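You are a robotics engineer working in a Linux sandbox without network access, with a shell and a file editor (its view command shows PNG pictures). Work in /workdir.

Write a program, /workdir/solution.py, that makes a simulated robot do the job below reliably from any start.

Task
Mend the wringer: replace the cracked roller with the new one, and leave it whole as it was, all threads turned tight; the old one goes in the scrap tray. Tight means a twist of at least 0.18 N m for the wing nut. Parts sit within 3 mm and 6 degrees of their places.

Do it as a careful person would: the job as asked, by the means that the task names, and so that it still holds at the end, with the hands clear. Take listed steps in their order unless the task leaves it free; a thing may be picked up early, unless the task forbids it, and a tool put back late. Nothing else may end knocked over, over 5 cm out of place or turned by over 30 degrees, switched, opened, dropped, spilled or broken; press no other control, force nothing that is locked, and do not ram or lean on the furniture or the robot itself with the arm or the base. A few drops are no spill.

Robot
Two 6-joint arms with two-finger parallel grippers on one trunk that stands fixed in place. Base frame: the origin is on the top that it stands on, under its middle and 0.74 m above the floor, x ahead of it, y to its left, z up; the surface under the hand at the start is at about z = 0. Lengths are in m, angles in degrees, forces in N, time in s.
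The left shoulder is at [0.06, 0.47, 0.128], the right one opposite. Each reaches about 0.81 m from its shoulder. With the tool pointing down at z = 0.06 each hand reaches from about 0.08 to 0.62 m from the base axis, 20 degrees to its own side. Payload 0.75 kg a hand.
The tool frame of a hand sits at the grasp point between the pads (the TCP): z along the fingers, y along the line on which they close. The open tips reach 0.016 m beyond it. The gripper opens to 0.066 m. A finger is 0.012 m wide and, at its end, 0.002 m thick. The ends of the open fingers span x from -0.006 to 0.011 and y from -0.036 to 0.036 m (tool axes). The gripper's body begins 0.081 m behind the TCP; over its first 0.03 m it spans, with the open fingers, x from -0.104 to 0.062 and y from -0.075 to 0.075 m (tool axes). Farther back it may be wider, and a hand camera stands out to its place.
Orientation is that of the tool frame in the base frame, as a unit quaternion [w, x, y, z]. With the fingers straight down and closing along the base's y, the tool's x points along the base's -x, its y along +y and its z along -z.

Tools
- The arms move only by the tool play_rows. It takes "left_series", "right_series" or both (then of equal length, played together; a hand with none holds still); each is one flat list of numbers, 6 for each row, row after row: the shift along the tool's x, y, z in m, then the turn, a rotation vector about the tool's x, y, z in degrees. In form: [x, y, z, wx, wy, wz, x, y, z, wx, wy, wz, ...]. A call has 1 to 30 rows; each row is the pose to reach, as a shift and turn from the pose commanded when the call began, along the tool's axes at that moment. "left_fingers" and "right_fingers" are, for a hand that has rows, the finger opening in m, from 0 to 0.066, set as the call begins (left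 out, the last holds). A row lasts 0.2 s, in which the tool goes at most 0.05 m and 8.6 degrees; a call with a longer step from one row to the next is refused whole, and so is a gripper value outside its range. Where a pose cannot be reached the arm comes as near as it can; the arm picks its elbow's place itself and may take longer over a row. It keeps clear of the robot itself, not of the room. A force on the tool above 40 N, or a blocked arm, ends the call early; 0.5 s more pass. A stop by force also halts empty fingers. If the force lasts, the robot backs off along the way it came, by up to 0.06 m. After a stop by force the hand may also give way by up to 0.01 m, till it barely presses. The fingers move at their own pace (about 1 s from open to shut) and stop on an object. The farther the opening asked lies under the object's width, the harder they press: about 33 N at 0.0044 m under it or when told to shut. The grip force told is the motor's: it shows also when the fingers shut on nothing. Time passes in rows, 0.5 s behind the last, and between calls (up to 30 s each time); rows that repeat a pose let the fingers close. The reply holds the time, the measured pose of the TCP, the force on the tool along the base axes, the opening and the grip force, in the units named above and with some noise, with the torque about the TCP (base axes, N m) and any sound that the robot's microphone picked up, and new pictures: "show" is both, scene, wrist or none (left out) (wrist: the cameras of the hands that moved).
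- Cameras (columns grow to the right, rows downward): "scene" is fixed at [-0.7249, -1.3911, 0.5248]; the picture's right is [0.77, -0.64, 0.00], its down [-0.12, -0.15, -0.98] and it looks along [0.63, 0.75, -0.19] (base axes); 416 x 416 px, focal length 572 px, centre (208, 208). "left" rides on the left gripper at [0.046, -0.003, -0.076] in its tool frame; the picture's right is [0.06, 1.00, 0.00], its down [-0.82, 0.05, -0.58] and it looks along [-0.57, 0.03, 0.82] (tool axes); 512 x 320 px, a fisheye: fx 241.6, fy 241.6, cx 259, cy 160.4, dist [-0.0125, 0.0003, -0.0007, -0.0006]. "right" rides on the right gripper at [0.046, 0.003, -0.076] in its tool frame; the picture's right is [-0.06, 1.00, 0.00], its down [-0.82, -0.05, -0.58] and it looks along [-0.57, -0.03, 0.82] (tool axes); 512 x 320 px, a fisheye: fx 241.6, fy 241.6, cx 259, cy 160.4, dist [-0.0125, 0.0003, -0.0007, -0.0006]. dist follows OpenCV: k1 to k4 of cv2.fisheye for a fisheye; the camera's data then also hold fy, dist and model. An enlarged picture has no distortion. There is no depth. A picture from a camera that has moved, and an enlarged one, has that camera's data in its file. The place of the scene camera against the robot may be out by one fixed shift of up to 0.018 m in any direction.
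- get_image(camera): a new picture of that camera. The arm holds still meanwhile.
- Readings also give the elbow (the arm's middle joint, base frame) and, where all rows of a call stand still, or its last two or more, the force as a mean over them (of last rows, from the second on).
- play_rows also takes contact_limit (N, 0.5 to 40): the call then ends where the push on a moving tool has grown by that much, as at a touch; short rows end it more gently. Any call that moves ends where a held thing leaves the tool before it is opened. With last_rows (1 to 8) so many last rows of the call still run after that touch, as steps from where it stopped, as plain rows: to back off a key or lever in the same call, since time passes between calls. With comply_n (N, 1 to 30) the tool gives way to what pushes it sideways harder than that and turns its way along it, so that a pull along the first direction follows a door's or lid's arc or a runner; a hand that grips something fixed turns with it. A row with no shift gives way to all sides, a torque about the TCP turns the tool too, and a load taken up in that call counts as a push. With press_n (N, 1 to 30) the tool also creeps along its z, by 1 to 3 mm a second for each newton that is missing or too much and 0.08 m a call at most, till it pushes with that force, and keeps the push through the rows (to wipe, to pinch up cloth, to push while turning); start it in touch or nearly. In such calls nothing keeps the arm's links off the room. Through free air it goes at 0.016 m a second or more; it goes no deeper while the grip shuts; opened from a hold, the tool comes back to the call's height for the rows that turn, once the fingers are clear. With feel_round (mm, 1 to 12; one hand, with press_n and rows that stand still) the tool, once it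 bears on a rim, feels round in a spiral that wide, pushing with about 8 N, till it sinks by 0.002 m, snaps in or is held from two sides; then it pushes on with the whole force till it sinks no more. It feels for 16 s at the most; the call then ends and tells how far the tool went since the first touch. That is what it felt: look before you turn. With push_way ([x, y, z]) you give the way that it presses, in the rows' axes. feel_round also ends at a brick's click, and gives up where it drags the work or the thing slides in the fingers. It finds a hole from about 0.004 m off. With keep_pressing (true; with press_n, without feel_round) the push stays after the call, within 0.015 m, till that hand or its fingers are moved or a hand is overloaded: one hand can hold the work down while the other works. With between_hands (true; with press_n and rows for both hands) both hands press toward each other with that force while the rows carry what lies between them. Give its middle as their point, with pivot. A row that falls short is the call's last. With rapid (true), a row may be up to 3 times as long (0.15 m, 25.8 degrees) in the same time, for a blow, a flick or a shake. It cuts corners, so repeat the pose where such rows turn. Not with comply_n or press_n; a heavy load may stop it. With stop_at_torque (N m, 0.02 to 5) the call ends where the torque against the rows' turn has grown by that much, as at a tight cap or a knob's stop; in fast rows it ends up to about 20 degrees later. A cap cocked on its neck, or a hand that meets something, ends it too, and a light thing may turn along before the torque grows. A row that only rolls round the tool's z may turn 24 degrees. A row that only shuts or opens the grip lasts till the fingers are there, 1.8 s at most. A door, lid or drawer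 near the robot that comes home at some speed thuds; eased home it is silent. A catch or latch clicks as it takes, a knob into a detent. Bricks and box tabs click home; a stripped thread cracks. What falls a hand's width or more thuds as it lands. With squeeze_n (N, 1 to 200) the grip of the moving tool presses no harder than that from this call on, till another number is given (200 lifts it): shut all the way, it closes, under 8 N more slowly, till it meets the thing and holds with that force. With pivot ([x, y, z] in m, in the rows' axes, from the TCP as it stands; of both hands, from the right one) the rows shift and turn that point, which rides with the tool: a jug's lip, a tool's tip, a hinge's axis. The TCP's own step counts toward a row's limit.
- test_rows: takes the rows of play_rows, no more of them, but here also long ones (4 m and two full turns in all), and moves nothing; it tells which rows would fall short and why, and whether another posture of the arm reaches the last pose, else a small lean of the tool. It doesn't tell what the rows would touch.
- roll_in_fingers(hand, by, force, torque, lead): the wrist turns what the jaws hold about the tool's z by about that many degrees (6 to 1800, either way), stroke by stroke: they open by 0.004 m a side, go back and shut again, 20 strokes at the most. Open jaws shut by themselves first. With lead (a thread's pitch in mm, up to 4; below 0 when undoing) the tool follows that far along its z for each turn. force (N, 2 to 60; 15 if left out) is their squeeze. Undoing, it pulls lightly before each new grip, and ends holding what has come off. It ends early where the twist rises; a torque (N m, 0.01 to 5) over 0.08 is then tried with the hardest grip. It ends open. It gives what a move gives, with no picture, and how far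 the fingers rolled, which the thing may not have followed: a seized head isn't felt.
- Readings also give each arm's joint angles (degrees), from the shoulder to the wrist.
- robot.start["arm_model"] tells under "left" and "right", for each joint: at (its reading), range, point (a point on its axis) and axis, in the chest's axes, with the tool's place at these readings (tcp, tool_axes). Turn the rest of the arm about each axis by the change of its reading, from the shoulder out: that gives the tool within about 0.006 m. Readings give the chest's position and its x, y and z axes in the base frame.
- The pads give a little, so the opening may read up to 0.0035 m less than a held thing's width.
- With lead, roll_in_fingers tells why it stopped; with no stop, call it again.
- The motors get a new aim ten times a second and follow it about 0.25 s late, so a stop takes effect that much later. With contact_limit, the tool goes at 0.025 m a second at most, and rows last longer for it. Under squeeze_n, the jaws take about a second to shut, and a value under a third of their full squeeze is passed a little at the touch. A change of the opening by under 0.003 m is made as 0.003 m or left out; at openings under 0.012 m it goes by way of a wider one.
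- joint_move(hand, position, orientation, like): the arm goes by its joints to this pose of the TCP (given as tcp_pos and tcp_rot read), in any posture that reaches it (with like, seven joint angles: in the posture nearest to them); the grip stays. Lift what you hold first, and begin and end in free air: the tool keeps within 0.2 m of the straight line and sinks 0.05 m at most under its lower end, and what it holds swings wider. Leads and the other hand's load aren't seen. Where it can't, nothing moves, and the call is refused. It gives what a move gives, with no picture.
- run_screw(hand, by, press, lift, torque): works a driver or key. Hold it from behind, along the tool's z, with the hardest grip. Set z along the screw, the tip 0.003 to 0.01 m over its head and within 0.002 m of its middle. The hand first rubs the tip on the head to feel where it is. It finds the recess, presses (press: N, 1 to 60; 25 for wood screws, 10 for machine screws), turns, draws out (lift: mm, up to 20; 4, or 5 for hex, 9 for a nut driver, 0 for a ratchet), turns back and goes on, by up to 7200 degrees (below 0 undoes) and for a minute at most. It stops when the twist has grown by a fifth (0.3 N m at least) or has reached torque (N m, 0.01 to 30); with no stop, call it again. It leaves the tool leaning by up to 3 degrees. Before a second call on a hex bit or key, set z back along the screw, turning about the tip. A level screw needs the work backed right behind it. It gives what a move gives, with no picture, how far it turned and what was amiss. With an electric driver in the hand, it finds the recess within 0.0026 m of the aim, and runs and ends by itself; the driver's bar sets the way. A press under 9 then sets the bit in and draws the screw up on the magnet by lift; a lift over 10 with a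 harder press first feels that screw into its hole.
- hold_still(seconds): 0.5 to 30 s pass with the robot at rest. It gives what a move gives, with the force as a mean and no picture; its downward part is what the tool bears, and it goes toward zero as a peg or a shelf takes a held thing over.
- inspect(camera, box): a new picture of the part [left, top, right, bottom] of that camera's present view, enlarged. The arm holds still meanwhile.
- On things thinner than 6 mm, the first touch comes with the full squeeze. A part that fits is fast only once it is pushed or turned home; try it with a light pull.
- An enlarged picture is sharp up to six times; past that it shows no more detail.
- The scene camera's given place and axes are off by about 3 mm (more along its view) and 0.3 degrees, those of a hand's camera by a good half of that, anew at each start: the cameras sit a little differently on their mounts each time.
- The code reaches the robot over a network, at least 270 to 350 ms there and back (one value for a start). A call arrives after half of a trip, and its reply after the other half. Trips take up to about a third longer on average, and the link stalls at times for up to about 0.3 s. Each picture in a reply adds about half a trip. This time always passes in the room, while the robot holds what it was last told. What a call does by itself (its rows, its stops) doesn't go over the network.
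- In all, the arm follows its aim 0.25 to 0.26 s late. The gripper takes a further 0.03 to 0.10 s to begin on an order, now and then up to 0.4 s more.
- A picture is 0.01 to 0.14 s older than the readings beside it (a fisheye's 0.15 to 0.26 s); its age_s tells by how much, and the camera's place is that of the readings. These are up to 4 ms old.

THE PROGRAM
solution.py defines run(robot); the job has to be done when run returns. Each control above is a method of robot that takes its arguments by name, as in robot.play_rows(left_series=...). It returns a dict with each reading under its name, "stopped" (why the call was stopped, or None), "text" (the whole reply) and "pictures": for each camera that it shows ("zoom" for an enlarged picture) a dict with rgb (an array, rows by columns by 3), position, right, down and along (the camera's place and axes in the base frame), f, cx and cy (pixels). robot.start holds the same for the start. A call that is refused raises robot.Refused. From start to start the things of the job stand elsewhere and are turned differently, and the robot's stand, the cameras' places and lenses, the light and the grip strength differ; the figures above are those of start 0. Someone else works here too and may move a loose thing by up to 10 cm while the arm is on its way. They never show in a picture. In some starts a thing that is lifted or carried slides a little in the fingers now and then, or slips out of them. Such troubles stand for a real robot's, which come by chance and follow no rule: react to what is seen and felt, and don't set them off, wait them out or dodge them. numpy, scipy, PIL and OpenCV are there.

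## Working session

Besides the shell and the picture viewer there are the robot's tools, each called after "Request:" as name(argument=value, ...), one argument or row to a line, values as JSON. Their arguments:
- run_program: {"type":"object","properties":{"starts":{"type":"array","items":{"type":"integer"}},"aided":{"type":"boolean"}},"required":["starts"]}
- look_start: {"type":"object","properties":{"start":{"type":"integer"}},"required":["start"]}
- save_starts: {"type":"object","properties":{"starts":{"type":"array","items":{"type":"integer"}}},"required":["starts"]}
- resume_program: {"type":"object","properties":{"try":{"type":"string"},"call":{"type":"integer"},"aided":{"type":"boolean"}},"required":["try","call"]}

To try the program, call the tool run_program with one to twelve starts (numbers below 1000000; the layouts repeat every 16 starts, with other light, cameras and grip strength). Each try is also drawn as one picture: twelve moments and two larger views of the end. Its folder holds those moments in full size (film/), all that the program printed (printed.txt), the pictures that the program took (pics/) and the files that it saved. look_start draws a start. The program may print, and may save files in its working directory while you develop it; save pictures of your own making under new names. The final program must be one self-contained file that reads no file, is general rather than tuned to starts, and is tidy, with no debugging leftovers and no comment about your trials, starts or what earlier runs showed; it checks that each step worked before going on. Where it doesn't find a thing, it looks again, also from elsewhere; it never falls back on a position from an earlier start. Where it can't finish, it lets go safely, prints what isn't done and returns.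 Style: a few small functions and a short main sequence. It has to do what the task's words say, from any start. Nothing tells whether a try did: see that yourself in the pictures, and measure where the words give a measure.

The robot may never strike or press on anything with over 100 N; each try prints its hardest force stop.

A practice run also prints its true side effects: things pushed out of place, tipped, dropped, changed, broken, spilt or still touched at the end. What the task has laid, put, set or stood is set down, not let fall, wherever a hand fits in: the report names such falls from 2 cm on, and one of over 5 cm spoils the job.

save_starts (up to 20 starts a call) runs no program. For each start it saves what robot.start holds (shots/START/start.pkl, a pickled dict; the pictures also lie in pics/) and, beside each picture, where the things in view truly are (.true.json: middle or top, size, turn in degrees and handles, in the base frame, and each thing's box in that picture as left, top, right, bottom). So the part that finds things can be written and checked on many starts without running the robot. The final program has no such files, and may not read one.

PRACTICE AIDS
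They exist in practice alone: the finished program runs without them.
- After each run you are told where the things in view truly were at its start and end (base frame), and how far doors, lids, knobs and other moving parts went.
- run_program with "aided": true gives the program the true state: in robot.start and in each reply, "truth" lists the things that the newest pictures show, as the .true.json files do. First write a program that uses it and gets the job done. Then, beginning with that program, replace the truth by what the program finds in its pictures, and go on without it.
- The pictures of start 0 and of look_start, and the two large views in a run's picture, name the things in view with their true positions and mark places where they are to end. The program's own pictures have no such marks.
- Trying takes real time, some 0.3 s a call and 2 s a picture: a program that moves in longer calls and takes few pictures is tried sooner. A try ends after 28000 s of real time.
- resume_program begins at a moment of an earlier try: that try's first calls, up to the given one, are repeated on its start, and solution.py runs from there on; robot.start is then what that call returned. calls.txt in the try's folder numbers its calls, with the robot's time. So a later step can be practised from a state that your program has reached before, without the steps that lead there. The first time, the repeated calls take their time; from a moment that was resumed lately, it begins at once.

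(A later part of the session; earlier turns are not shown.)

```bash
cd /workdir; wc -l dev/src/*.py; cat solution.py; ls dev dev/cases | head -120
```

```text
  100 dev/src/a_geometry.py
  180 dev/src/b_shapes.py
  246 dev/src/c_vision.py
  271 dev/src/d_arm.py
  169 dev/src/e_bench.py
  318 dev/src/f_moves.py
  236 dev/src/g_job.py
 1520 total
import sys; sys.path.insert(0,'/workdir/dev')
from dbg import *
import drops
def run(robot):
    drops.install(robot,0,.6)
    drive(robot)
dev:
__pycache__
build.py
cases
dbg.py
drops.py
e1.py
e2.py
e3.py
e4.py
e5.py
e6.py
e7.py
e8.py
ed.py
exp.py
final.py
hand.py
kin.py
lay.py
m.png
m_left.png
m_right.png
m_scene.png
meas.py
mock.py
model.py
mont.py
mv.py
nutfit.py
old
rec.py
refine.py
show.py
sol.py
src
t1.py
t10.py
t11.py
t12.py
t13.py
t14.py
t15.py
t16.py
t17.py
t18.py
t19.py
t2.py
t20.py
t21.py
t22.py
t23.py
t24.py
t25.py
t26.py
t3.py
t30.py
t31.py
t32.py
t33.py
t34.py
t35.py
t36.py
t4.py
t5.py
t6.py
t7.py
t8.py
t9.py
tr.py
truth.py
vis.py

dev/cases:
021_start23_323.pkl
021_start25_250.pkl
021_start30_548.pkl
024_start17_312.pkl
024_start18_306.pkl
024_start19_150.pkl
024_start24_153.pkl
024_start30_149.pkl
024_start32_151.pkl
024_start36_148.pkl
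024_start38_258.pkl
024_start42_157.pkl
024_start42_340.pkl
024_start44_314.pkl
024_start47_152.pkl
```

```bash
cd /workdir/dev/src; cat a_geometry.py b_shapes.py
```

```text
"""Mend the wringer: take it apart, scrap the cracked roller, fit the new one, build it up again.

Lengths are in mm and angles in degrees. The world frame is the wringer's: its origin lies on the
table under the wringer's middle, y runs along the rollers away from the handwheel, and z is up.
Things are found by fitting the outlines of their known shapes to the hand cameras' pictures; the
same fits on the wringer's frame calibrate the arms.
"""
from contextlib import suppress
from functools import lru_cache
from itertools import islice, product

import cv2
import numpy as np
from numpy.linalg import inv, norm
from scipy import ndimage
from scipy.linalg import block_diag
from scipy.spatial import ConvexHull
from scipy.spatial.transform import Rotation


class Trouble(Exception):
    """A step did not work."""


class Lost(Trouble):
    """A part is not where it was."""


# ---------------------------------------------------------------- poses

def rot(vector):
    return Rotation.from_rotvec(np.array(vector, float), degrees=True).as_matrix()


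def rotvec(R):
    return Rotation.from_matrix(R).as_rotvec(degrees=True)


def pose(position=(0, 0, 0), R=np.eye(3)):
    T = np.eye(4)
    T[:3, :3], T[:3, 3] = R, position
    return T


def from_axes(position, axes):
    """Pose from a position in metres and three rounded axes."""
    U, _, V = np.linalg.svd(np.transpose(axes))
    return pose(np.multiply(position, 1000), U @ V)


def twist(x):
    return pose(x[:3], rot(x[3:]))


def upright(position, yaw=0):
    return pose(position, rot([0, 0, yaw]))


def down(position, yaw=0, lean=0):
    """Tool pose with the fingers down; its camera looks toward yaw, and lean swings the tips that way."""
    return pose(position, rot([0, 0, yaw]) @ rot([0, 180 - lean, 0]))


def apply(T, points):
    return np.asarray(points) @ T[:3, :3].T + T[:3, 3]


def gap(A, B):
    """Shift and turn from B to A, in world axes."""
    return np.r_[A[:3, 3] - B[:3, 3], rotvec(A[:3, :3] @ B[:3, :3].T)]


def nudge(T, step):
    return pose(T[:3, 3] + step[:3], rot(step[3:]) @ T[:3, :3])


def raised(T, height):
    return pose([0, 0, height]) @ T


def backed(T, distance):
    return T @ pose([0, 0, -distance])


def heading(T):
    return np.degrees(np.arctan2(-T[0, 1], T[1, 1]))


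def tilt_of(T):
    return np.degrees(np.arccos(np.clip(T[2, 2], -1, 1)))


def wrap(angle, period=360):
    return (angle + period / 2) % period - period / 2


def unit(v):
    return v / np.maximum(norm(v, axis=-1, keepdims=True), 1e-9)


# ---------------------------------------------------------------- shapes

# Logarithms of red/green, blue/green and green.
COLOURS = dict(table=(-.13, .07, 5.1), wood=(.26, -.38, 5.0), brass=(.27, -.62, 4.7), red=(.81, -.11, 4.3),
               cream=(.04, -.13, 5.3), cracked=(.28, -.35, 4.6), finger=(.04, -.05, 3.8), label=(.15, -.5, 4.95),
               green=(-.27, -.19, 4.3), steel=(0, -.02, 4.9), brown=(.25, -.1, 3.9), paper=(.04, -.06, 5.3),
               any=(.04, -.05, 5.0))


class Solid:
    """A convex body of one colour; a floor is one that small things may fall onto."""

    def __init__(self, colour, points):
        self.colour, self.points = colour, np.array(points, float)
        hull = ConvexHull(self.points)
        self.faces, normals = hull.simplices, hull.equations[:, :3]
        self.planes = np.unique(hull.equations.round(6) + 0.0, axis=0)
        self.middle = self.points.mean(0)
        self.extent = np.abs(self.points - self.middle).max(0)
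        self.floor = colour != 'paper' and self.points[:, 2].min() == 0 and self.points[:, 2].max() < 9
        self.edges = np.array([[*self.points[np.delete(face, k)], normals[i], normals[j]]
                               for i, face in enumerate(self.faces) for k, j in enumerate(hull.neighbors[i])
                               if j > i and normals[i] @ normals[j] < .99999])

    def hit(self, origin, rays):
        """Distance along each ray to the body."""
        distance, m = np.full(len(rays), np.inf), self.middle - origin
        near = np.flatnonzero(m @ m - (rays @ m) ** 2 < self.extent @ self.extent)
        slope = rays[near] @ self.planes[:, :3].T + 1e-12
        t = -(self.planes[:, :3] @ origin + self.planes[:, 3]) / slope
        enter, leave = np.where(slope < 0, t, 0).max(1), np.where(slope > 0, t, np.inf).min(1)
        distance[near] = np.where((0 < enter) & (enter < leave), enter, np.inf)
        return distance


def box(colour, xs, ys, zs):
    return Solid(colour, [(x, y, z) for x in xs for y in ys for z in zs])


def prism(colour, axis, span, corners):
    return Solid(colour, [np.insert(np.array(c, float), axis, h) for h in span for c in corners])


def lathe(colour, axis, centre, profile):
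    angle = np.radians(np.arange(0, 360, 12))
    ring = np.c_[np.cos(angle), np.sin(angle)]
    return Solid(colour, np.vstack([np.insert(centre + r * ring, axis, h, axis=1) for h, r in profile]))


STUD_Y, STUD_TOP, THREAD_START, BAR_TOP, PITCH = 160, 184.5, 180.7, 173, 1.25


def frame_shape():
    solids = [Solid('green', [(a * (55 - c), b * (175.3 - c), z) for a in (1, -1) for b in (1, -1)
                              for c, z in ((0, 0), (0, 5.1), (1.5, 6.6))]),
              box('label', (-49.2, -32.7), (-45, 45), (6.6, 6.9)),
              lathe('cream', 1, (0, 55.3), [(-115, 21), (-113, 23.2), (113, 23.2), (115, 21)]),
              lathe('green', 1, (0, 55.3), [(-179, 43), (-181, 45), (-187.5, 45), (-189.5, 43)])]
    for s in (1, -1):
        cheek = (118 * s, 142 * s)
        for f in (1, -1):
            solids += [prism('green', 1, cheek, np.multiply([(12.5, 6.6), (46, 6.6), (26, 96.5), (12.5, 96.5)], (f, 1))),
                       prism('green', 1, cheek, np.multiply([(12.5, 96.5), (26, 96.5), (22, 127.5), (16.5, 127.5),
                                                             (12.5, 121.5)], (f, 1))),
                       prism('green', 1, (118 * s, 121 * s), np.multiply([(8.5, 96.5), (16.5, 96.5), (16.5, 127.5),
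                                                                            (8.5, 119)], (f, 1))),
                       lathe('steel', 2, (40 * f, 95 * s), [(6.6, 7.5), (7.6, 7.5)])]
        solids += [prism('green', 0, (-20, 20), np.multiply([(142, 6.6), (156.6, 6.6), (156.6, 127.5), (144.5, 127.5),
                                                             (142, 123.5)], (s, 1))),
                   box('green', (-12.5, 12.5), cheek, (6.6, 96.5)),
                   lathe('green', 2, (0, STUD_Y * s), [(6.6, 11.3), (127, 11.3), (157, 7.6)]),
                   lathe('steel', 2, (0, STUD_Y * s), [(157, 4), (STUD_TOP - 1.5, 4), (STUD_TOP, 2.7)])]
    return solids


def nut_shape():
    wing = [(7, 1.5), (16, 3), (23, 12), (21.5, 22), (15, 22), (7, 10)]
    return [lathe('brass', 2, (0, 0), [(0, 9), (10, 9)]), lathe('brass', 2, (0, 0), [(10, 4.3), (10.05, 4.3)]),
            *(prism('brass', 0, (-2.2, 2.2), np.multiply(wing, (s, 1))) for s in (1, -1))]


def bar_shape():
    return [box('wood', (-17, 17), (-180, 180), (-8, 8))]


def bearing_shape():
    return [box('brown', (-12, 12), (-10, 10), (0, 26)), lathe('steel', 2, (0, 0), [(26, 8.3), (50.5, 8.3)]),
            lathe('steel', 2, (0, 0), [(50.5, 9), (52, 9)])]


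def roller_shape(colour):
    return [lathe(colour, 1, (0, 0), [(-115, 21), (-113, 23), (113, 23), (115, 21)]),
            lathe('steel', 1, (0, 0), [(-139.5, 5), (139.5, 5)])]


def tray_shape():
    return [box('red', (-55, 55), (-165, 165), (0, 4)),
            *(box('red', (52 * s, 55 * s), (-165, 165), (4, 30)) for s in (1, -1)),
            *(box('red', (-55, 55), (162 * s, 165 * s), (4, 30)) for s in (1, -1))]


def cradle_shape():
    return [box('wood', (-30, 30), (-145, 145), (0, 8)),
            *(box('wood', (-20, 20), (122 * s, 134 * s), (8, 42)) for s in (1, -1))]


def leaflet_shape():
    return [prism('paper', 1, (-210, 210), [(-96.5, 0), (-95.5, 0), (56, 265)]), box('paper', (-95, 96.5), (-210, 210), (0, 1))]


def robot_shape():
    """The mast and the arms' feet, in the robot's base frame."""
    return [lathe('finger', 2, (0, 0), [(0, 50), (130, 48), (600, 20)]),
            *(lathe('finger', 2, (60, 470 * s), [(0, 105), (20, 105), (170, 60)]) for s in (1, -1))]


def finger_shape(opening):
    corners = np.array([(-1.9, 0, 16), (7.8, 0, 16), (-1.9, 2.9, 16), (7.8, 2.9, 16),
                        (-27.5, 7, -55), (22, 7, -55), (-27.5, 34, -55), (22, 34, -55)]) + (0, opening / 2, 0)
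    return [Solid('finger', corners * (1, s, 1)) for s in (1, -1)]


def hand_shape(opening):
    return [*finger_shape(opening),
            *(box('finger', (-28, 22), (s * opening / 2, s * (opening / 2 + 36)), (-81, -55)) for s in (1, -1)),
            box('finger', (-32, 32), (-75, 75), (-108, -81)), box('finger', (30, 62), (-18, 18), (-105, -64)),
            box('finger', (-104, -32), (-34, 34), (-160, -100)), box('finger', (-36, 36), (-36, 36), (-230, -108))]


def skin(solids, spacing):
    """Points over the surfaces of the solids."""
    points = []
    for solid in solids:
        for corners in solid.points[solid.faces]:
            n = int(norm(corners - np.roll(corners, 1, 0), axis=1).max() / spacing) + 1
            i, j = np.tril_indices(n + 1)
            points.append(np.c_[n - i, i - j, j] / n @ corners)
    points = np.vstack(points)
    return points[np.unique((points / spacing * 1.5).round(), axis=0, return_index=True)[1]]


@lru_cache
def hand_points(opening):
    return np.vstack([skin(finger_shape(opening), 7), skin(hand_shape(opening)[2:], 14)])


class Thing:
    """Solids at a pose T. Left alone, it lies on the table in one of its rests, turned by about one of its yaws,
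    or on the wringer at one of its perches."""
    name, rests, perches = 'thing', [np.eye(4)], []

    def __init__(self, solids, T=np.eye(4), yaws=range(-90, 90, 5)):
        self.solids, self.T, self.yaws = solids, T, yaws
        self.small = max(solid.extent.max() for solid in solids) < 30

    def at(self, T):
        return Thing(self.solids, T)


def clear_of(points, things, margin):
    """Whether all the points keep the margin from the things."""
    for thing in things:
        local = apply(inv(thing.T), points)
        low, high = local.min(0) - margin, local.max(0) + margin
        for solid in thing.solids:
            if ((low < solid.middle + solid.extent) & (solid.middle - solid.extent < high)).all():
                near = local[(np.abs(local - solid.middle) < solid.extent + margin).all(1)]
                if (near @ solid.planes[:, :3].T + solid.planes[:, 3] < margin).all(1).any():
                    return False
    return True


def cast(things, origin, rays):
    """Distance to the first solid on each ray, and its number (-1 for none)."""
    distances = np.array([solid.hit(apply(inv(thing.T), origin), rays @ thing.T[:3, :3])
                          for thing in things for solid in thing.solids])
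    nearest = distances.min(0)
    return nearest, np.where(np.isfinite(nearest), distances.argmin(0), -1)
```

```bash
cd /workdir/dev/src; cat c_vision.py d_arm.py
```

```text
# ---------------------------------------------------------------- pictures

class View:
    """A picture and its camera; T is the camera's pose."""

    def __init__(self, picture, base=np.eye(4)):
        self.f = np.array([picture['f'], picture.get('fy', picture['f'])])
        self.centre = np.array([picture['cx'], picture['cy']]) - .5
        self.lens = [*picture['dist'][::-1], 1] if picture.get('model') == 'fisheye' else None
        self.T = base @ from_axes(picture['position'], [picture[k] for k in ('right', 'down', 'along')])
        self.log = np.log(cv2.GaussianBlur(picture['rgb'].astype(np.float32), (0, 0), .7) + 12)
        self.own = []
        self.balance()

    def balance(self):
        """Takes the colour cast out, going by the table."""
        seen, cast = tint(self.log[::4, ::4]).reshape(-1, 3) - COLOURS['table'], np.zeros(3)
        for radius in (.25, .15, .1, .1):
            near = (norm((seen - cast)[:, :2], axis=1) < radius) & (seen[:, 2] > -.7) & (seen[:, 1] - seen[:, 0] > -.17)
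            if near.mean() > .08:
                cast = np.median(seen[near], 0)
        self.log -= np.float32([cast[0], 0, cast[1]])

    def project(self, points):
        Q = apply(inv(self.T), points)
        if self.lens is None:
            return self.centre + self.f * Q[..., :2] / np.maximum(Q[..., 2:], .1)
        angle = np.arctan2(norm(Q[..., :2], axis=-1, keepdims=True), Q[..., 2:])
        return self.centre + self.f * unit(Q[..., :2]) * angle * np.polyval(self.lens, np.minimum(angle, 1.4) ** 2)

    def rays(self, pixels):
        m = (pixels - self.centre) / self.f
        angle = radius = norm(m, axis=-1, keepdims=True)
        for _ in range(4):
            angle = np.arctan(radius) if self.lens is None else radius / np.polyval(self.lens, angle ** 2)
        return np.concatenate([unit(m) * np.sin(angle), np.cos(angle)], -1) @ self.T[:3, :3].T

    def shows(self, pixels):
        inside = ((pixels > 3) & (pixels < np.array(self.log.shape[1::-1]) - 4)).all(-1)
        return inside if self.lens is None else inside & (norm(pixels - self.centre, axis=-1) < 250)


def sample(image, pixels):
    """The image's values at any array of pixel positions."""
    flat = pixels.reshape(-1, 2).astype(np.float32)
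    rows = np.pad(flat, ((0, 1000 - len(flat) % 1000), (0, 0))).reshape(-1, 1000, 2)
    values = cv2.remap(image, rows, None, cv2.INTER_LINEAR, borderMode=cv2.BORDER_REPLICATE)
    return values.reshape(-1, *image.shape[2:])[:len(flat)].reshape(pixels.shape[:-1] + image.shape[2:])


def tint(log):
    """Log RGB in the terms of COLOURS."""
    return log @ np.array([[1, 0, 0], [-1, -1, 1], [0, 1, 0]], np.float32)


def across(view, points, tangents):
    """Pixels of edge points, and the edges' normals in the picture."""
    pixels = view.project(points)
    return pixels, unit(view.project(points + .1 * tangents) - pixels)[:, ::-1] * (-1, 1)


def outline(view, things, others):
    """Visible edge points of the things: points, pixels, normals and the colours on both sides."""
    eye, rows = view.T[:3, 3], []
    for number, (T, solid) in enumerate((thing.T, solid) for thing in things for solid in thing.solids):
        a, b, n1, n2 = (solid.edges @ T[:3, :3].T).transpose(1, 0, 2)
        a, b = a + T[:3, 3], b + T[:3, 3]
        front1, front2 = ((eye - a) * n1).sum(1) > 0, ((eye - a) * n2).sum(1) > 0
        drawn = (front1 != front2) | (front1 & ((n1 * n2).sum(1) < .85))
        length = norm(b - a, axis=1) / norm((a + b) / 2 - eye, axis=1) * view.f[0]
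        count = np.minimum(length / 4 + np.arange(len(a)) * .618 % 1, 300).astype(int) * drawn
        edge = np.repeat(np.arange(len(a)), count)
        along = (np.arange(len(edge)) - (np.cumsum(count) - count)[edge] + .5) / count[edge]
        rows.append(np.c_[a[edge] + (b - a)[edge] * along[:, None], unit(b - a)[edge], np.full(len(edge), number)])
    rows = np.vstack(rows)
    rows = rows[view.shows(view.project(rows[:, :3]))]
    points, owner, scene = rows[:, :3], rows[:, 6], [*things, *others, *view.own]
    pixels, normals = across(view, points, rows[:, 3:6])
    rays = np.vstack([unit(points - eye), view.rays(pixels - 2 * normals), view.rays(pixels + 2 * normals)])
    distance, solid = (x.reshape(3, -1) for x in cast(scene, eye, rays))
    keep = (distance[0] > norm(points - eye, axis=1) - .4) & (solid[1:] == owner).any(0)
    colours = np.array([s.colour for thing in scene for s in thing.solids] + ['table'])
    return points[keep], pixels[keep], normals[keep], colours[solid[1:, keep]]


def find_edges(view, pixels, normals, sides, window):
    """Along each normal, the offset of the best step between the expected colours, and its weight."""
    steps, weights = np.arange(-window - 2.5, window + 2.6, .5), np.array([1, 1, .25])
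    line = pixels[:, None] + steps[:, None] * normals[:, None]
    log = sum(sample(view.log, line + k * normals[:, None, ::-1] * (1, -1)) for k in (-1, 0, 1)) / 3
    seen, alike = tint(log) * weights, (sides[0] == sides[1])[:, None]
    before, after = (np.array([COLOURS[c] for c in side]).reshape(-1, 1, 3) * weights for side in sides)
    change = seen[:, 7:-3] - seen[:, 3:-7]
    score = np.where(alike, np.abs(change[..., 2]), (change * unit(after - before)).sum(2))
    for colour, expected, side in ((seen[:, :-10], before, sides[0]), (seen[:, 10:], after, sides[1])):
        score = score * np.exp(-np.minimum(norm(colour - expected, axis=2), .5) ** 2 / .15 * (side != 'any')[:, None])
    row, best = np.arange(len(pixels)), np.argmax(score * np.exp(-.5 * (steps[5:-5] / window) ** 2), 1)
    weight = np.clip(score[row, best] / .06, 0, 1) * (0 < best) * (best < 4 * window) * np.where(alike[:, 0], .5, 1)
    ramp = np.exp(log[row[:, None], best[:, None] + np.arange(1, 10)])
    rise = (np.diff(ramp, axis=1) * (ramp[:, -1:] - ramp[:, :1])).sum(2)
    rise = np.maximum(rise - .4 * rise.max(1, keepdims=True), 0) + 1e-9
    return steps[best + 5] + rise @ np.arange(-1.75, 2, .5) / rise.sum(1), weight


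def solve(residual, x, weight, spread, scale):
    """One robust least-squares step with a prior of zero: the estimate, its information, the residuals."""
    J = np.array([residual(x + e) - residual(x - e) for e in np.eye(len(x)) * .01]).T / .02
    start, step, prior = residual(x), 0 * x, np.diag(np.array(spread, float) ** -2)
    for width in (3, 2, 1.5, 1, 1, 1):
        k = weight / (1 + ((start + J @ step) / scale / width) ** 2) ** 2 / scale ** 2 / 8
        information = J.T @ (J * k[:, None]) + prior
        step = -np.linalg.solve(information, J.T @ (k * start) + prior @ x)
    return x + step, information, start + J @ step


class Fit:
    """Moves things together, by about `spread` in the axes of `frame`, till their edges match the picture.

    Edges are sought within `reach` pixels. motion: what to apply to the poses; T: the first thing's new pose;
    share: the part of the `count` edge points that matches.
    """

    def __init__(self, view, things, others, frame, spread, reach):
        x, self.motion = np.zeros(6), np.eye(4)
        for window in (w for w in (24, 18, 16, 12, 8, 6, 4, 2.5, 2) if w <= reach):
            points, pixels, normals, sides = outline(view, [t.at(self.motion @ t.T) for t in things], others)
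            offset, weight = find_edges(view, pixels, normals, sides, window)
            local = apply(inv(self.motion @ frame), points)

            def residual(x):
                return ((view.project(apply(frame @ twist(x), local)) - pixels) * normals).sum(1) - offset

            x, self.information, miss = solve(residual, x, weight, spread, max(window / 4, .6))
            self.motion = frame @ twist(x) @ inv(frame)
        borders = sides[0] != sides[1]
        self.count = borders.sum()
        self.share = ((np.abs(miss) < 1) & (weight > .3) & borders).sum() / max(self.count, 20)
        self.T = self.motion @ things[0].T


def finger_shift(view, tool, opening):
    """How far the camera sits off its place on the tool, going by the rims of the open fingers."""
    rim = np.array([[(15, 18.5, -20), (7.8, 2.9, 16)], [(-1.9, 0, 16), (-14.9, 3.6, -20)]]) + (0, opening / 2, 0)
    lines = [(a * (1, s, 1), (b - a) * (1, s, 1), s) for a, b in rim for s in (1, -1)]
    points = np.array([a + d * t for a, d, _ in lines for t in np.linspace(.08, .92, 24)])
    tangents = np.repeat([-s * unit(d) for _, d, s in lines], 24, 0) @ tool[:3, :3].T
    sides, x = np.repeat([['any'], ['finger']], len(points), 1), np.zeros(3)
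    for window in (12, 8, 5, 3, 2):
        pixels, normals = across(view, apply(tool, points - x), tangents)
        offset, weight = find_edges(view, pixels, normals, sides, window)

        def residual(x):
            return ((view.project(apply(tool, points - x)) - pixels) * normals).sum(1) - offset

        x = solve(residual, x, weight, [6, 6, 6], max(window / 4, .5))[0]
    return x


def likeness(view, known):
    """At every second pixel: how far the camera sees, and how like each colour it is, unless a known thing is why."""
    seen, scene = tint(view.log[::2, ::2]), [*known, *view.own]
    misfit = {name: (((seen - colour) * (1, 1, .15)) ** 2).sum(2) for name, colour in COLOURS.items() if name != 'any'}
    least = np.min(list(misfit.values()), 0)
    like = {name: np.exp((least - value) / .012) for name, value in misfit.items()}
    pixels = 2. * np.moveaxis(np.indices(least.shape)[::-1], 0, 2)
    depth, solid = (x.reshape(least.shape) for x in cast(scene, view.T[:3, 3], view.rays(pixels).reshape(-1, 3)))
    depth[~view.shows(pixels) | ((like['finger'] > .9) & (seen[..., 2] < 3.9))] = 0
    floors = np.array([s.floor for thing in scene for s in thing.solids] + [True])[solid]
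    like['any'] = (1 - like['table']) * ndimage.binary_erosion(floors, iterations=2)
    names, new = np.array([s.colour for thing in scene for s in thing.solids] + [''])[solid], 1
    for name in set(names.flat) - {''}:
        new = new * (1 - like[name] * ndimage.binary_dilation(names == name, iterations=2))
    like = {name: np.float32(value * new) for name, value in like.items()}
    return np.float32(np.minimum(depth, 3000)), {**like, 'none': 1 - like['any']}


def marks(thing):
    """Well spread points just under the thing's surface and on the table round it, and their colours.

    The small parts shine, so any colour but that of what they lie on will do for them.
    """
    solids = [s for s in thing.solids if (thing.small or s.colour not in ('steel', 'label')) and s.extent.min() > .5]
    points = [s.middle + (skin([s], max(norm(s.extent) / 12, 2)) - s.middle) * np.maximum(1 - 3 / s.extent, .4) for s in solids]
    colours = np.repeat([s.colour for s in solids], [len(p) for p in points])
    points, above = apply(thing.T, np.vstack(points)), np.array([0, 0, 500])
    first = cast([Thing(solids, thing.T)], above, unit(points - above))[1]
    shown = np.array([s.colour for s in solids])[first] == colours
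    points, colours, distance, chosen = points[shown], np.where(thing.small, 'any', colours[shown]), np.inf, [0]
    while len(chosen) < (20 if thing.small else 60):
        distance = np.minimum(distance, norm(points - points[chosen[-1]], axis=1))
        chosen.append(distance.argmax())
    low, high = points.min(0) - 14, points.max(0) + 14
    ring = [(low + (high - low) * (i / 4, j / 4, 0)) * (1, 1, 0) for i, j in product(range(5), repeat=2) if {i, j} & {0, 4}]
    return np.vstack([points[chosen], ring]), [*colours[chosen], *['none' if thing.small else 'table'] * len(ring)]


class Evidence:
    """What several views tell of the colours over a patch of the table, besides the known things."""
    CELL = 4

    def __init__(self, views, known, centre, reach):
        self.xs, self.ys = (np.arange(c - r, c + r, self.CELL) for c, r in zip(centre, reach))
        self.maps, self.levels = [(view, *likeness(view, known)) for view in views], {}

    def level(self, z, colour):
        """The evidence for a colour at a height; what no view shows counts a little."""
        if (z, colour) not in self.levels:
            points = np.stack(np.meshgrid(self.xs, self.ys, [z], indexing='ij'), -1)[:, :, 0]
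            total, count = .03, .1
            for view, depth, like in self.maps:
                pixels = view.project(points)
                visible = view.shows(pixels) & (norm(points - view.T[:3, 3], axis=2) < sample(depth, pixels / 2) + 8)
                total, count = total + visible * sample(like[colour], pixels / 2), count + visible
            self.levels[z, colour] = np.float32(total / count)
        return self.levels[z, colour]

    def at(self, points, colour):
        """The evidence for a colour on the table under the points."""
        return sample(self.level(0, colour), (points[:, 1::-1] - (self.ys[0], self.xs[0])) / self.CELL)

    def score(self, points, colours):
        """For each place on the grid, the mean evidence at the points shifted there."""
        total = 0
        for (x, y, z), colour in zip(points, colours):
            level = self.level(z // 8 * 8 + 4 if z < 48 else z // 16 * 16 + 8, colour)
            total = total + cv2.warpAffine(level, np.c_[np.eye(2), [-y / self.CELL, -x / self.CELL]], level.shape[::-1])
        return total / len(points)

    def best(self, thing, count):
        """The likeliest poses of a thing in one of its rests, with their scores; for a small one, at four places."""
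        poses, scores, chosen = [], [], []
        for rest in thing.rests:
            points, colours = marks(thing.at(rest))
            poses += [upright((0, 0, 0), yaw) @ rest for yaw in thing.yaws]
            scores += [self.score(points @ rot([0, 0, yaw]).T, colours).ravel() for yaw in thing.yaws]
        scores, grid = np.array(scores), np.array(list(product(self.xs, self.ys, [0])))
        for _ in range(4 if thing.small else 1):
            near = np.flatnonzero(norm(grid - grid[scores.max(0).argmax()], axis=1) < (30 if thing.small else np.inf))
            limit = len(chosen) + count
            for k in np.argsort(-scores[:, near].max(1)):
                place = near[scores[k, near].argmax()]
                T = pose(grid[place]) @ poses[k]
                if len(chosen) < limit and scores[k, place] > .35 and all(np.abs(gap(T, c[0])).max() > 15 for c in chosen):
                    chosen.append((T, scores[k, place]))
            scores[:, near] = 0
        return chosen
# ---------------------------------------------------------------- arms

REACH = 597


class Chain:
    """Kinematics of one arm."""
    JOINTS = [0, 1, 3, 4, 5, 6]

    def __init__(self, start, name, base):
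        model, chest = start['arm_model'][name], base @ from_axes(start['chest position'], start['chest axes'])
        self.zero, self.range, points, axes = (np.array(model[k])[self.JOINTS] for k in ('at', 'range', 'point', 'axis'))
        self.points, self.axes = apply(chest, 1000 * points), unit(axes @ chest[:3, :3].T)
        self.range[4, 0] = 12  # a straight wrist would have to spin to follow the tool
        self.tool = chest @ from_axes(model['tcp'], model['tool_axes'])

    def forward(self, q):
        """Tool pose and Jacobian."""
        M, points, axes = np.eye(4), [], []
        for R, point, axis in zip(rot(self.axes * (q - self.zero)[:, None]), self.points, self.axes):
            points.append(apply(M, point))
            axes.append(M[:3, :3] @ axis)
            M = M @ pose(point - R @ point, R)
        T = M @ self.tool
        return T, np.c_[np.radians(np.cross(axes, T[:3, 3] - points)), axes].T

    def inverse(self, T, q):
        """Joint angles near q for the pose, whatever their ranges."""
        weights = np.array([1, 1, 1, 4, 4, 4])
        for _ in range(40):
            reached, J = self.forward(q)
            miss, J = gap(T, reached), J * weights[:, None]
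            if np.abs(miss).max() < .05:
                return q
            step = np.linalg.solve(J.T @ J + .3 * np.eye(6), J.T @ (miss * weights))
            q = q + step * min(1, 20 / np.abs(step).max())
        raise Trouble(f'{T[:3, 3].round()} is out of reach')


class Arm:
    """One arm with its camera.

    Two Kalman filters make it exact. One holds the errors of the readings: joint offsets, camera mount,
    place of the base, and a local rest. The other holds how far each joint sags and lags behind its command.
    """

    def __init__(self, robot, name, side):
        self.robot, self.name, self.side, self.reply, self.base = robot, name, side, robot.start, np.eye(4)
        self.chain, self.command = Chain(robot.start, name, self.base), self.read
        self.part, self.hold, self.width = None, None, 0
        self.mount = inv(self.read) @ View(robot.start['pictures'][name], self.base).T
        self.errors = np.zeros(24)
        self.doubt = np.diag(np.r_[1, 1, 1, 3, 3, 3, 3, 3, 2, .3, .3, .3, 20, 20, 2, .3, .3, 3, .5, .5, .5, .2, .2, .2] ** 2)
        self.give = np.array([(0, 0, lag, 0) for lag in (.27, .42, .48, .1, .1, .3)])
        self.give_doubt = np.array([np.diag([.4, .5, .35 * lag, .1]) ** 2 for lag in self.give[:, 2]])
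        self.unloaded = self.give, self.give_doubt

    def rebase(self, base):
        self.command = base @ inv(self.base) @ self.command
        self.base, self.chain = base, Chain(self.robot.start, self.name, base)

    def adopt_base(self):
        """Moves the base to where the calibration has found it."""
        centre = pose((0, 0, 100))
        self.rebase(nudge(centre, self.errors[12:18]) @ inv(centre) @ self.base)
        self.errors[12:18] = 0

    def value(self, key):
        return np.array(self.reply[f'{self.name}_{key}'])

    @property
    def read(self):
        return self.base @ pose(1000 * self.value('tcp_pos'), Rotation.from_quat(np.roll(self.value('tcp_rot'), -1)).as_matrix())

    @property
    def q(self):
        return self.value('joint angles')[Chain.JOINTS]

    @property
    def opening(self):
        return 1000 * self.value('grip_width')

    @property
    def tool(self):
        return self.corrected(self.read, self.q)

    def effects(self, T, q, camera=False):
        """How each error moves the tool, or the tool as its camera judges it."""
        R, base = T[:3, :3] * camera, np.eye(6)
        base[:3, 3:] = np.radians(np.cross(np.eye(3), T[:3, 3] - (0, 0, 100))).T
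        return np.hstack([self.chain.forward(q)[1], block_diag(R, R), base, np.eye(6)])

    def corrected(self, read, q):
        return nudge(read, self.effects(read, q) @ self.errors)

    def learn(self, effects, measured, noise):
        gain = self.doubt @ effects.T @ inv(effects @ self.doubt @ effects.T + noise)
        self.errors = self.errors + gain @ measured
        self.doubt = self.doubt - gain @ effects @ self.doubt

    def aim(self, T, q):
        """The reading and joint angles at which the tool truly is at T."""
        read = T
        for _ in range(2):
            read = nudge(read, gap(T, self.corrected(read, q)))
            q = self.chain.inverse(read, q)
        return nudge(read, gap(T, self.corrected(read, q))), q

    def bearing(self, T):
        """The direction from the shoulder to the wrist, which is also the middle of the hand's range of headings."""
        x, y, _ = apply(T, (0, 0, -200)) - self.chain.points[1]
        return np.degrees(np.arctan2(y, x))

    def wrist(self, T):
        """The heading of T, unwrapped."""
        return self.bearing(T) + wrap(heading(T) - self.bearing(T))

    def stretch(self, T):
        return norm(apply(T, (0, 0, -200)) - self.chain.points[1])

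    def reaches(self, T):
        """Whether the pose is within reach with some reserve."""
        if not 200 < self.stretch(T) < REACH or abs(self.bearing(T)) > 120:
            return False
        q, start = self.chain.zero.copy(), self.chain.tool
        q[0] += (self.bearing(T) - self.bearing(start)) * self.chain.axes[0, 2]
        q[5] += (wrap(heading(T) - self.bearing(T)) - wrap(heading(start) - self.bearing(start))) * self.side
        try:
            q = self.aim(T, q)[1]
        except Trouble:
            return False
        return (np.abs(q - self.chain.range.mean(1)) < np.ptp(self.chain.range, axis=1) / 2 - (3, 3, 3, 3, 3, 12)).all()

    def line(self, A, B, step):
        yaw, shift = np.array([0, 0, self.wrist(B) - self.wrist(A)]), B[:3, 3] - A[:3, 3]
        tilt = rotvec(rot(-yaw) @ B[:3, :3] @ A[:3, :3].T)
        count = int(max(norm(shift) / step, norm(tilt + yaw) / 7.5)) + 1
        return [pose(A[:3, 3] + shift * t, rot(yaw * t) @ rot(tilt * t) @ A[:3, :3]) for t in np.arange(1, count + 1) / count]

    def play(self, commands, opening=None, **options):
        """Sends the commanded poses as rows; tells whether they ran to their end."""
        poses = [self.command]
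        for T in commands:
            step, last = gap(T, poses[-1]), poses[-1]
            local = step[3:] @ last[:3, :3]
            rolls = norm(step[:3]) < 1e-6 and norm(local[:2]) < 1e-6
            count = int(max(norm(step[:3]) / 48, norm(local) / (23 if rolls else 8.4))) + 1
            poses += [nudge(last, step * k / count) for k in range(1, count + 1)]
        if opening is not None:
            options[self.name + '_fingers'] = opening / 1000
        for i in range(1, len(poses), 30):
            steps = [inv(self.command) @ T for T in poses[i:i + 30]]
            rows = [float(v) for T in steps for v in (*T[:3, 3] / 1000, *rotvec(T[:3, :3]))]
            self.reply = self.robot.play_rows(**{self.name + '_series': rows}, **options)
            self.command = self.command @ steps[-1]
            if self.reply['stopped']:
                print('   STOP', self.reply['stopped'])  # DEV
                self.command = self.lead(self.read, self.q)
                break
        stopped = self.reply['stopped']
        if self.part:
            self.part.T = self.tool @ self.hold
            self.feel()
        return not stopped

    def trail(self, q, way=0):
        """What each joint's sag and lag go by: its lever, and the way it moves."""
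        lever = self.chain.forward(q)[1][2] / -10
        return np.c_[np.ones(6), lever, -way * np.ones(6), -way * np.abs(lever)]

    def lead(self, read, q, way=0):
        """The command that brings the joints, moving that way, to a reading; or with no way, rests them there."""
        return nudge(read, -self.chain.forward(q)[1] @ (self.give * self.trail(q, way)).sum(1))

    def feel(self):
        """Makes sure that the part is still between the fingers."""
        if self.opening < self.width - 4:
            self.reply = self.robot.hold_still(seconds=1)
            part, self.width = self.part, self.opening
            if self.opening < 2:
                self.load(None)
                if part.small:
                    part.T = upright((*part.T[:2, 3], 0), heading(part.T))
                raise Lost(f'the {part.name} has slipped out of the fingers')

    def load(self, part):
        """Notes what the hand now holds."""
        self.part, self.hold, self.width = part, part and inv(self.tool) @ part.T, self.opening
        if part:
            self.unloaded = self.give.copy(), self.give_doubt.copy()
            self.give_doubt += np.diag([0, 2, 0, .5]) ** 2 * part.mass ** 2
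        else:
            self.give, self.give_doubt = self.unloaded

    def move(self, *goals, step=40, free=True, **options):
        """Straight moves of the true tool. Free ones, which touch nothing, teach sag and lag."""
        start, first = self.tool, self.q
        q = turned = self.aim(start, first)[1]
        way, commands = np.zeros(6), []
        for A, B in zip((start, *goals), goals):
            for T in self.line(A, B, step):
                read, q = self.aim(T, q)
                moved = np.abs(q - turned) > .03
                way, turned = np.where(moved, np.sign(q - turned), way), np.where(moved, q, turned)
                commands.append(self.lead(read, q, way))
            commands += commands[-1:] * 2
        if not self.play(commands + [self.lead(read, q)], **options):
            raise Trouble(f'the {self.name} hand was stopped on its way')
        distance = norm(gap(goals[-1], start)[:3])
        self.errors[18:] *= np.exp(-distance / 150)
        self.doubt[18:, 18:] += np.diag([.25] * 3 + [.0225] * 3) * min(1, distance / 100 + .05)
        self.give_doubt += np.diag([np.abs(q - first)[1:3].max() * .006 + .02, 0, .01, 0]) ** 2
        J = self.chain.forward(q)[1]
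        misses = np.linalg.solve(J.T @ J + np.eye(6) * .01, J.T @ gap(self.read, read))
        for j in np.flatnonzero(way * free):
            h, doubt = self.trail(q, way)[j], self.give_doubt[j]
            doubt[0, 0] += max(0, misses[j] ** 2 - 9 * h @ doubt @ h - .25)
            gain = doubt @ h / (h @ doubt @ h + .005)
            self.give[j] += gain * misses[j]
            doubt -= np.outer(gain, h @ doubt)

    def settle(self, T, tolerance=.5, tries=3):
        """Comes down to T till it is there; the joints' friction then acts the same way each time."""
        for _ in range(tries):
            if np.abs(gap(self.tool, T)).max() > tolerance:
                self.move(raised(T, 5), T)

    def relax(self):
        """Takes the push off whatever the hand bears on."""
        self.play([self.lead(self.read, self.q)])

    def grip(self, opening):
        self.play([self.command], opening)

    def look(self, zoom=None):
        if zoom is None:
            picture = self.robot.get_image(camera=self.name)['pictures'][self.name]
        else:
            picture = self.robot.inspect(camera=self.name, box=zoom)['pictures']['zoom']
        view = View(picture, self.base)
        view.read = view.T @ inv(self.mount)
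        return self.place(view)

    def place(self, view):
        """Puts the view's camera and the fingers where the calibration has them."""
        view.tool = self.corrected(view.read, self.q)
        view.T = view.tool @ twist(self.errors[6:12]) @ self.mount
        view.own = [Thing(finger_shape(self.opening), view.tool)]
        return view

    def calibrate_mount(self, views):
        shift = np.median([finger_shift(view, view.T @ inv(self.mount), self.opening) for view in views], 0)
        print('   mount', self.name, np.array([finger_shift(view, view.T @ inv(self.mount), self.opening) for view in views]).round(1).tolist())  # DEV
        self.learn(np.eye(24)[6:9], shift - self.errors[6:9], np.diag([.1, .1, .3]))

    def calibrate(self, view, known, others):
        """Corrects the arm by where the view shows the known things; tells whether it found them."""
        effects = self.effects(view.read, self.q, camera=True)
        spread = 2 * np.sqrt(np.diag(effects @ self.doubt @ effects.T)) + [1, 1, 1, .3, .3, .3]
        fits = []
        for reach in (6, 12, 16, 24) if spread[:3].max() > 10 else (6, 12):
            if not fits or fits[0].share < .7 or spread[:3].max() > 5:
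                fits.append(Fit(view, known, others, pose(view.tool[:3, 3]), spread, reach))
        fit = max(fits, key=lambda fit: fit.share)
        print('   cal', self.name, len(fits), gap(inv(fit.motion) @ view.tool, view.tool), '%.2f %d' % (fit.share, fit.count))  # DEV
        if fit.share < .55 or fit.count < 60:
            return False
        noise = inv(fit.information) + np.diag([.04] * 3 + [.005] * 3)
        self.learn(effects, gap(inv(fit.motion) @ view.tool, view.tool), noise)
        self.place(view)
        return True
```

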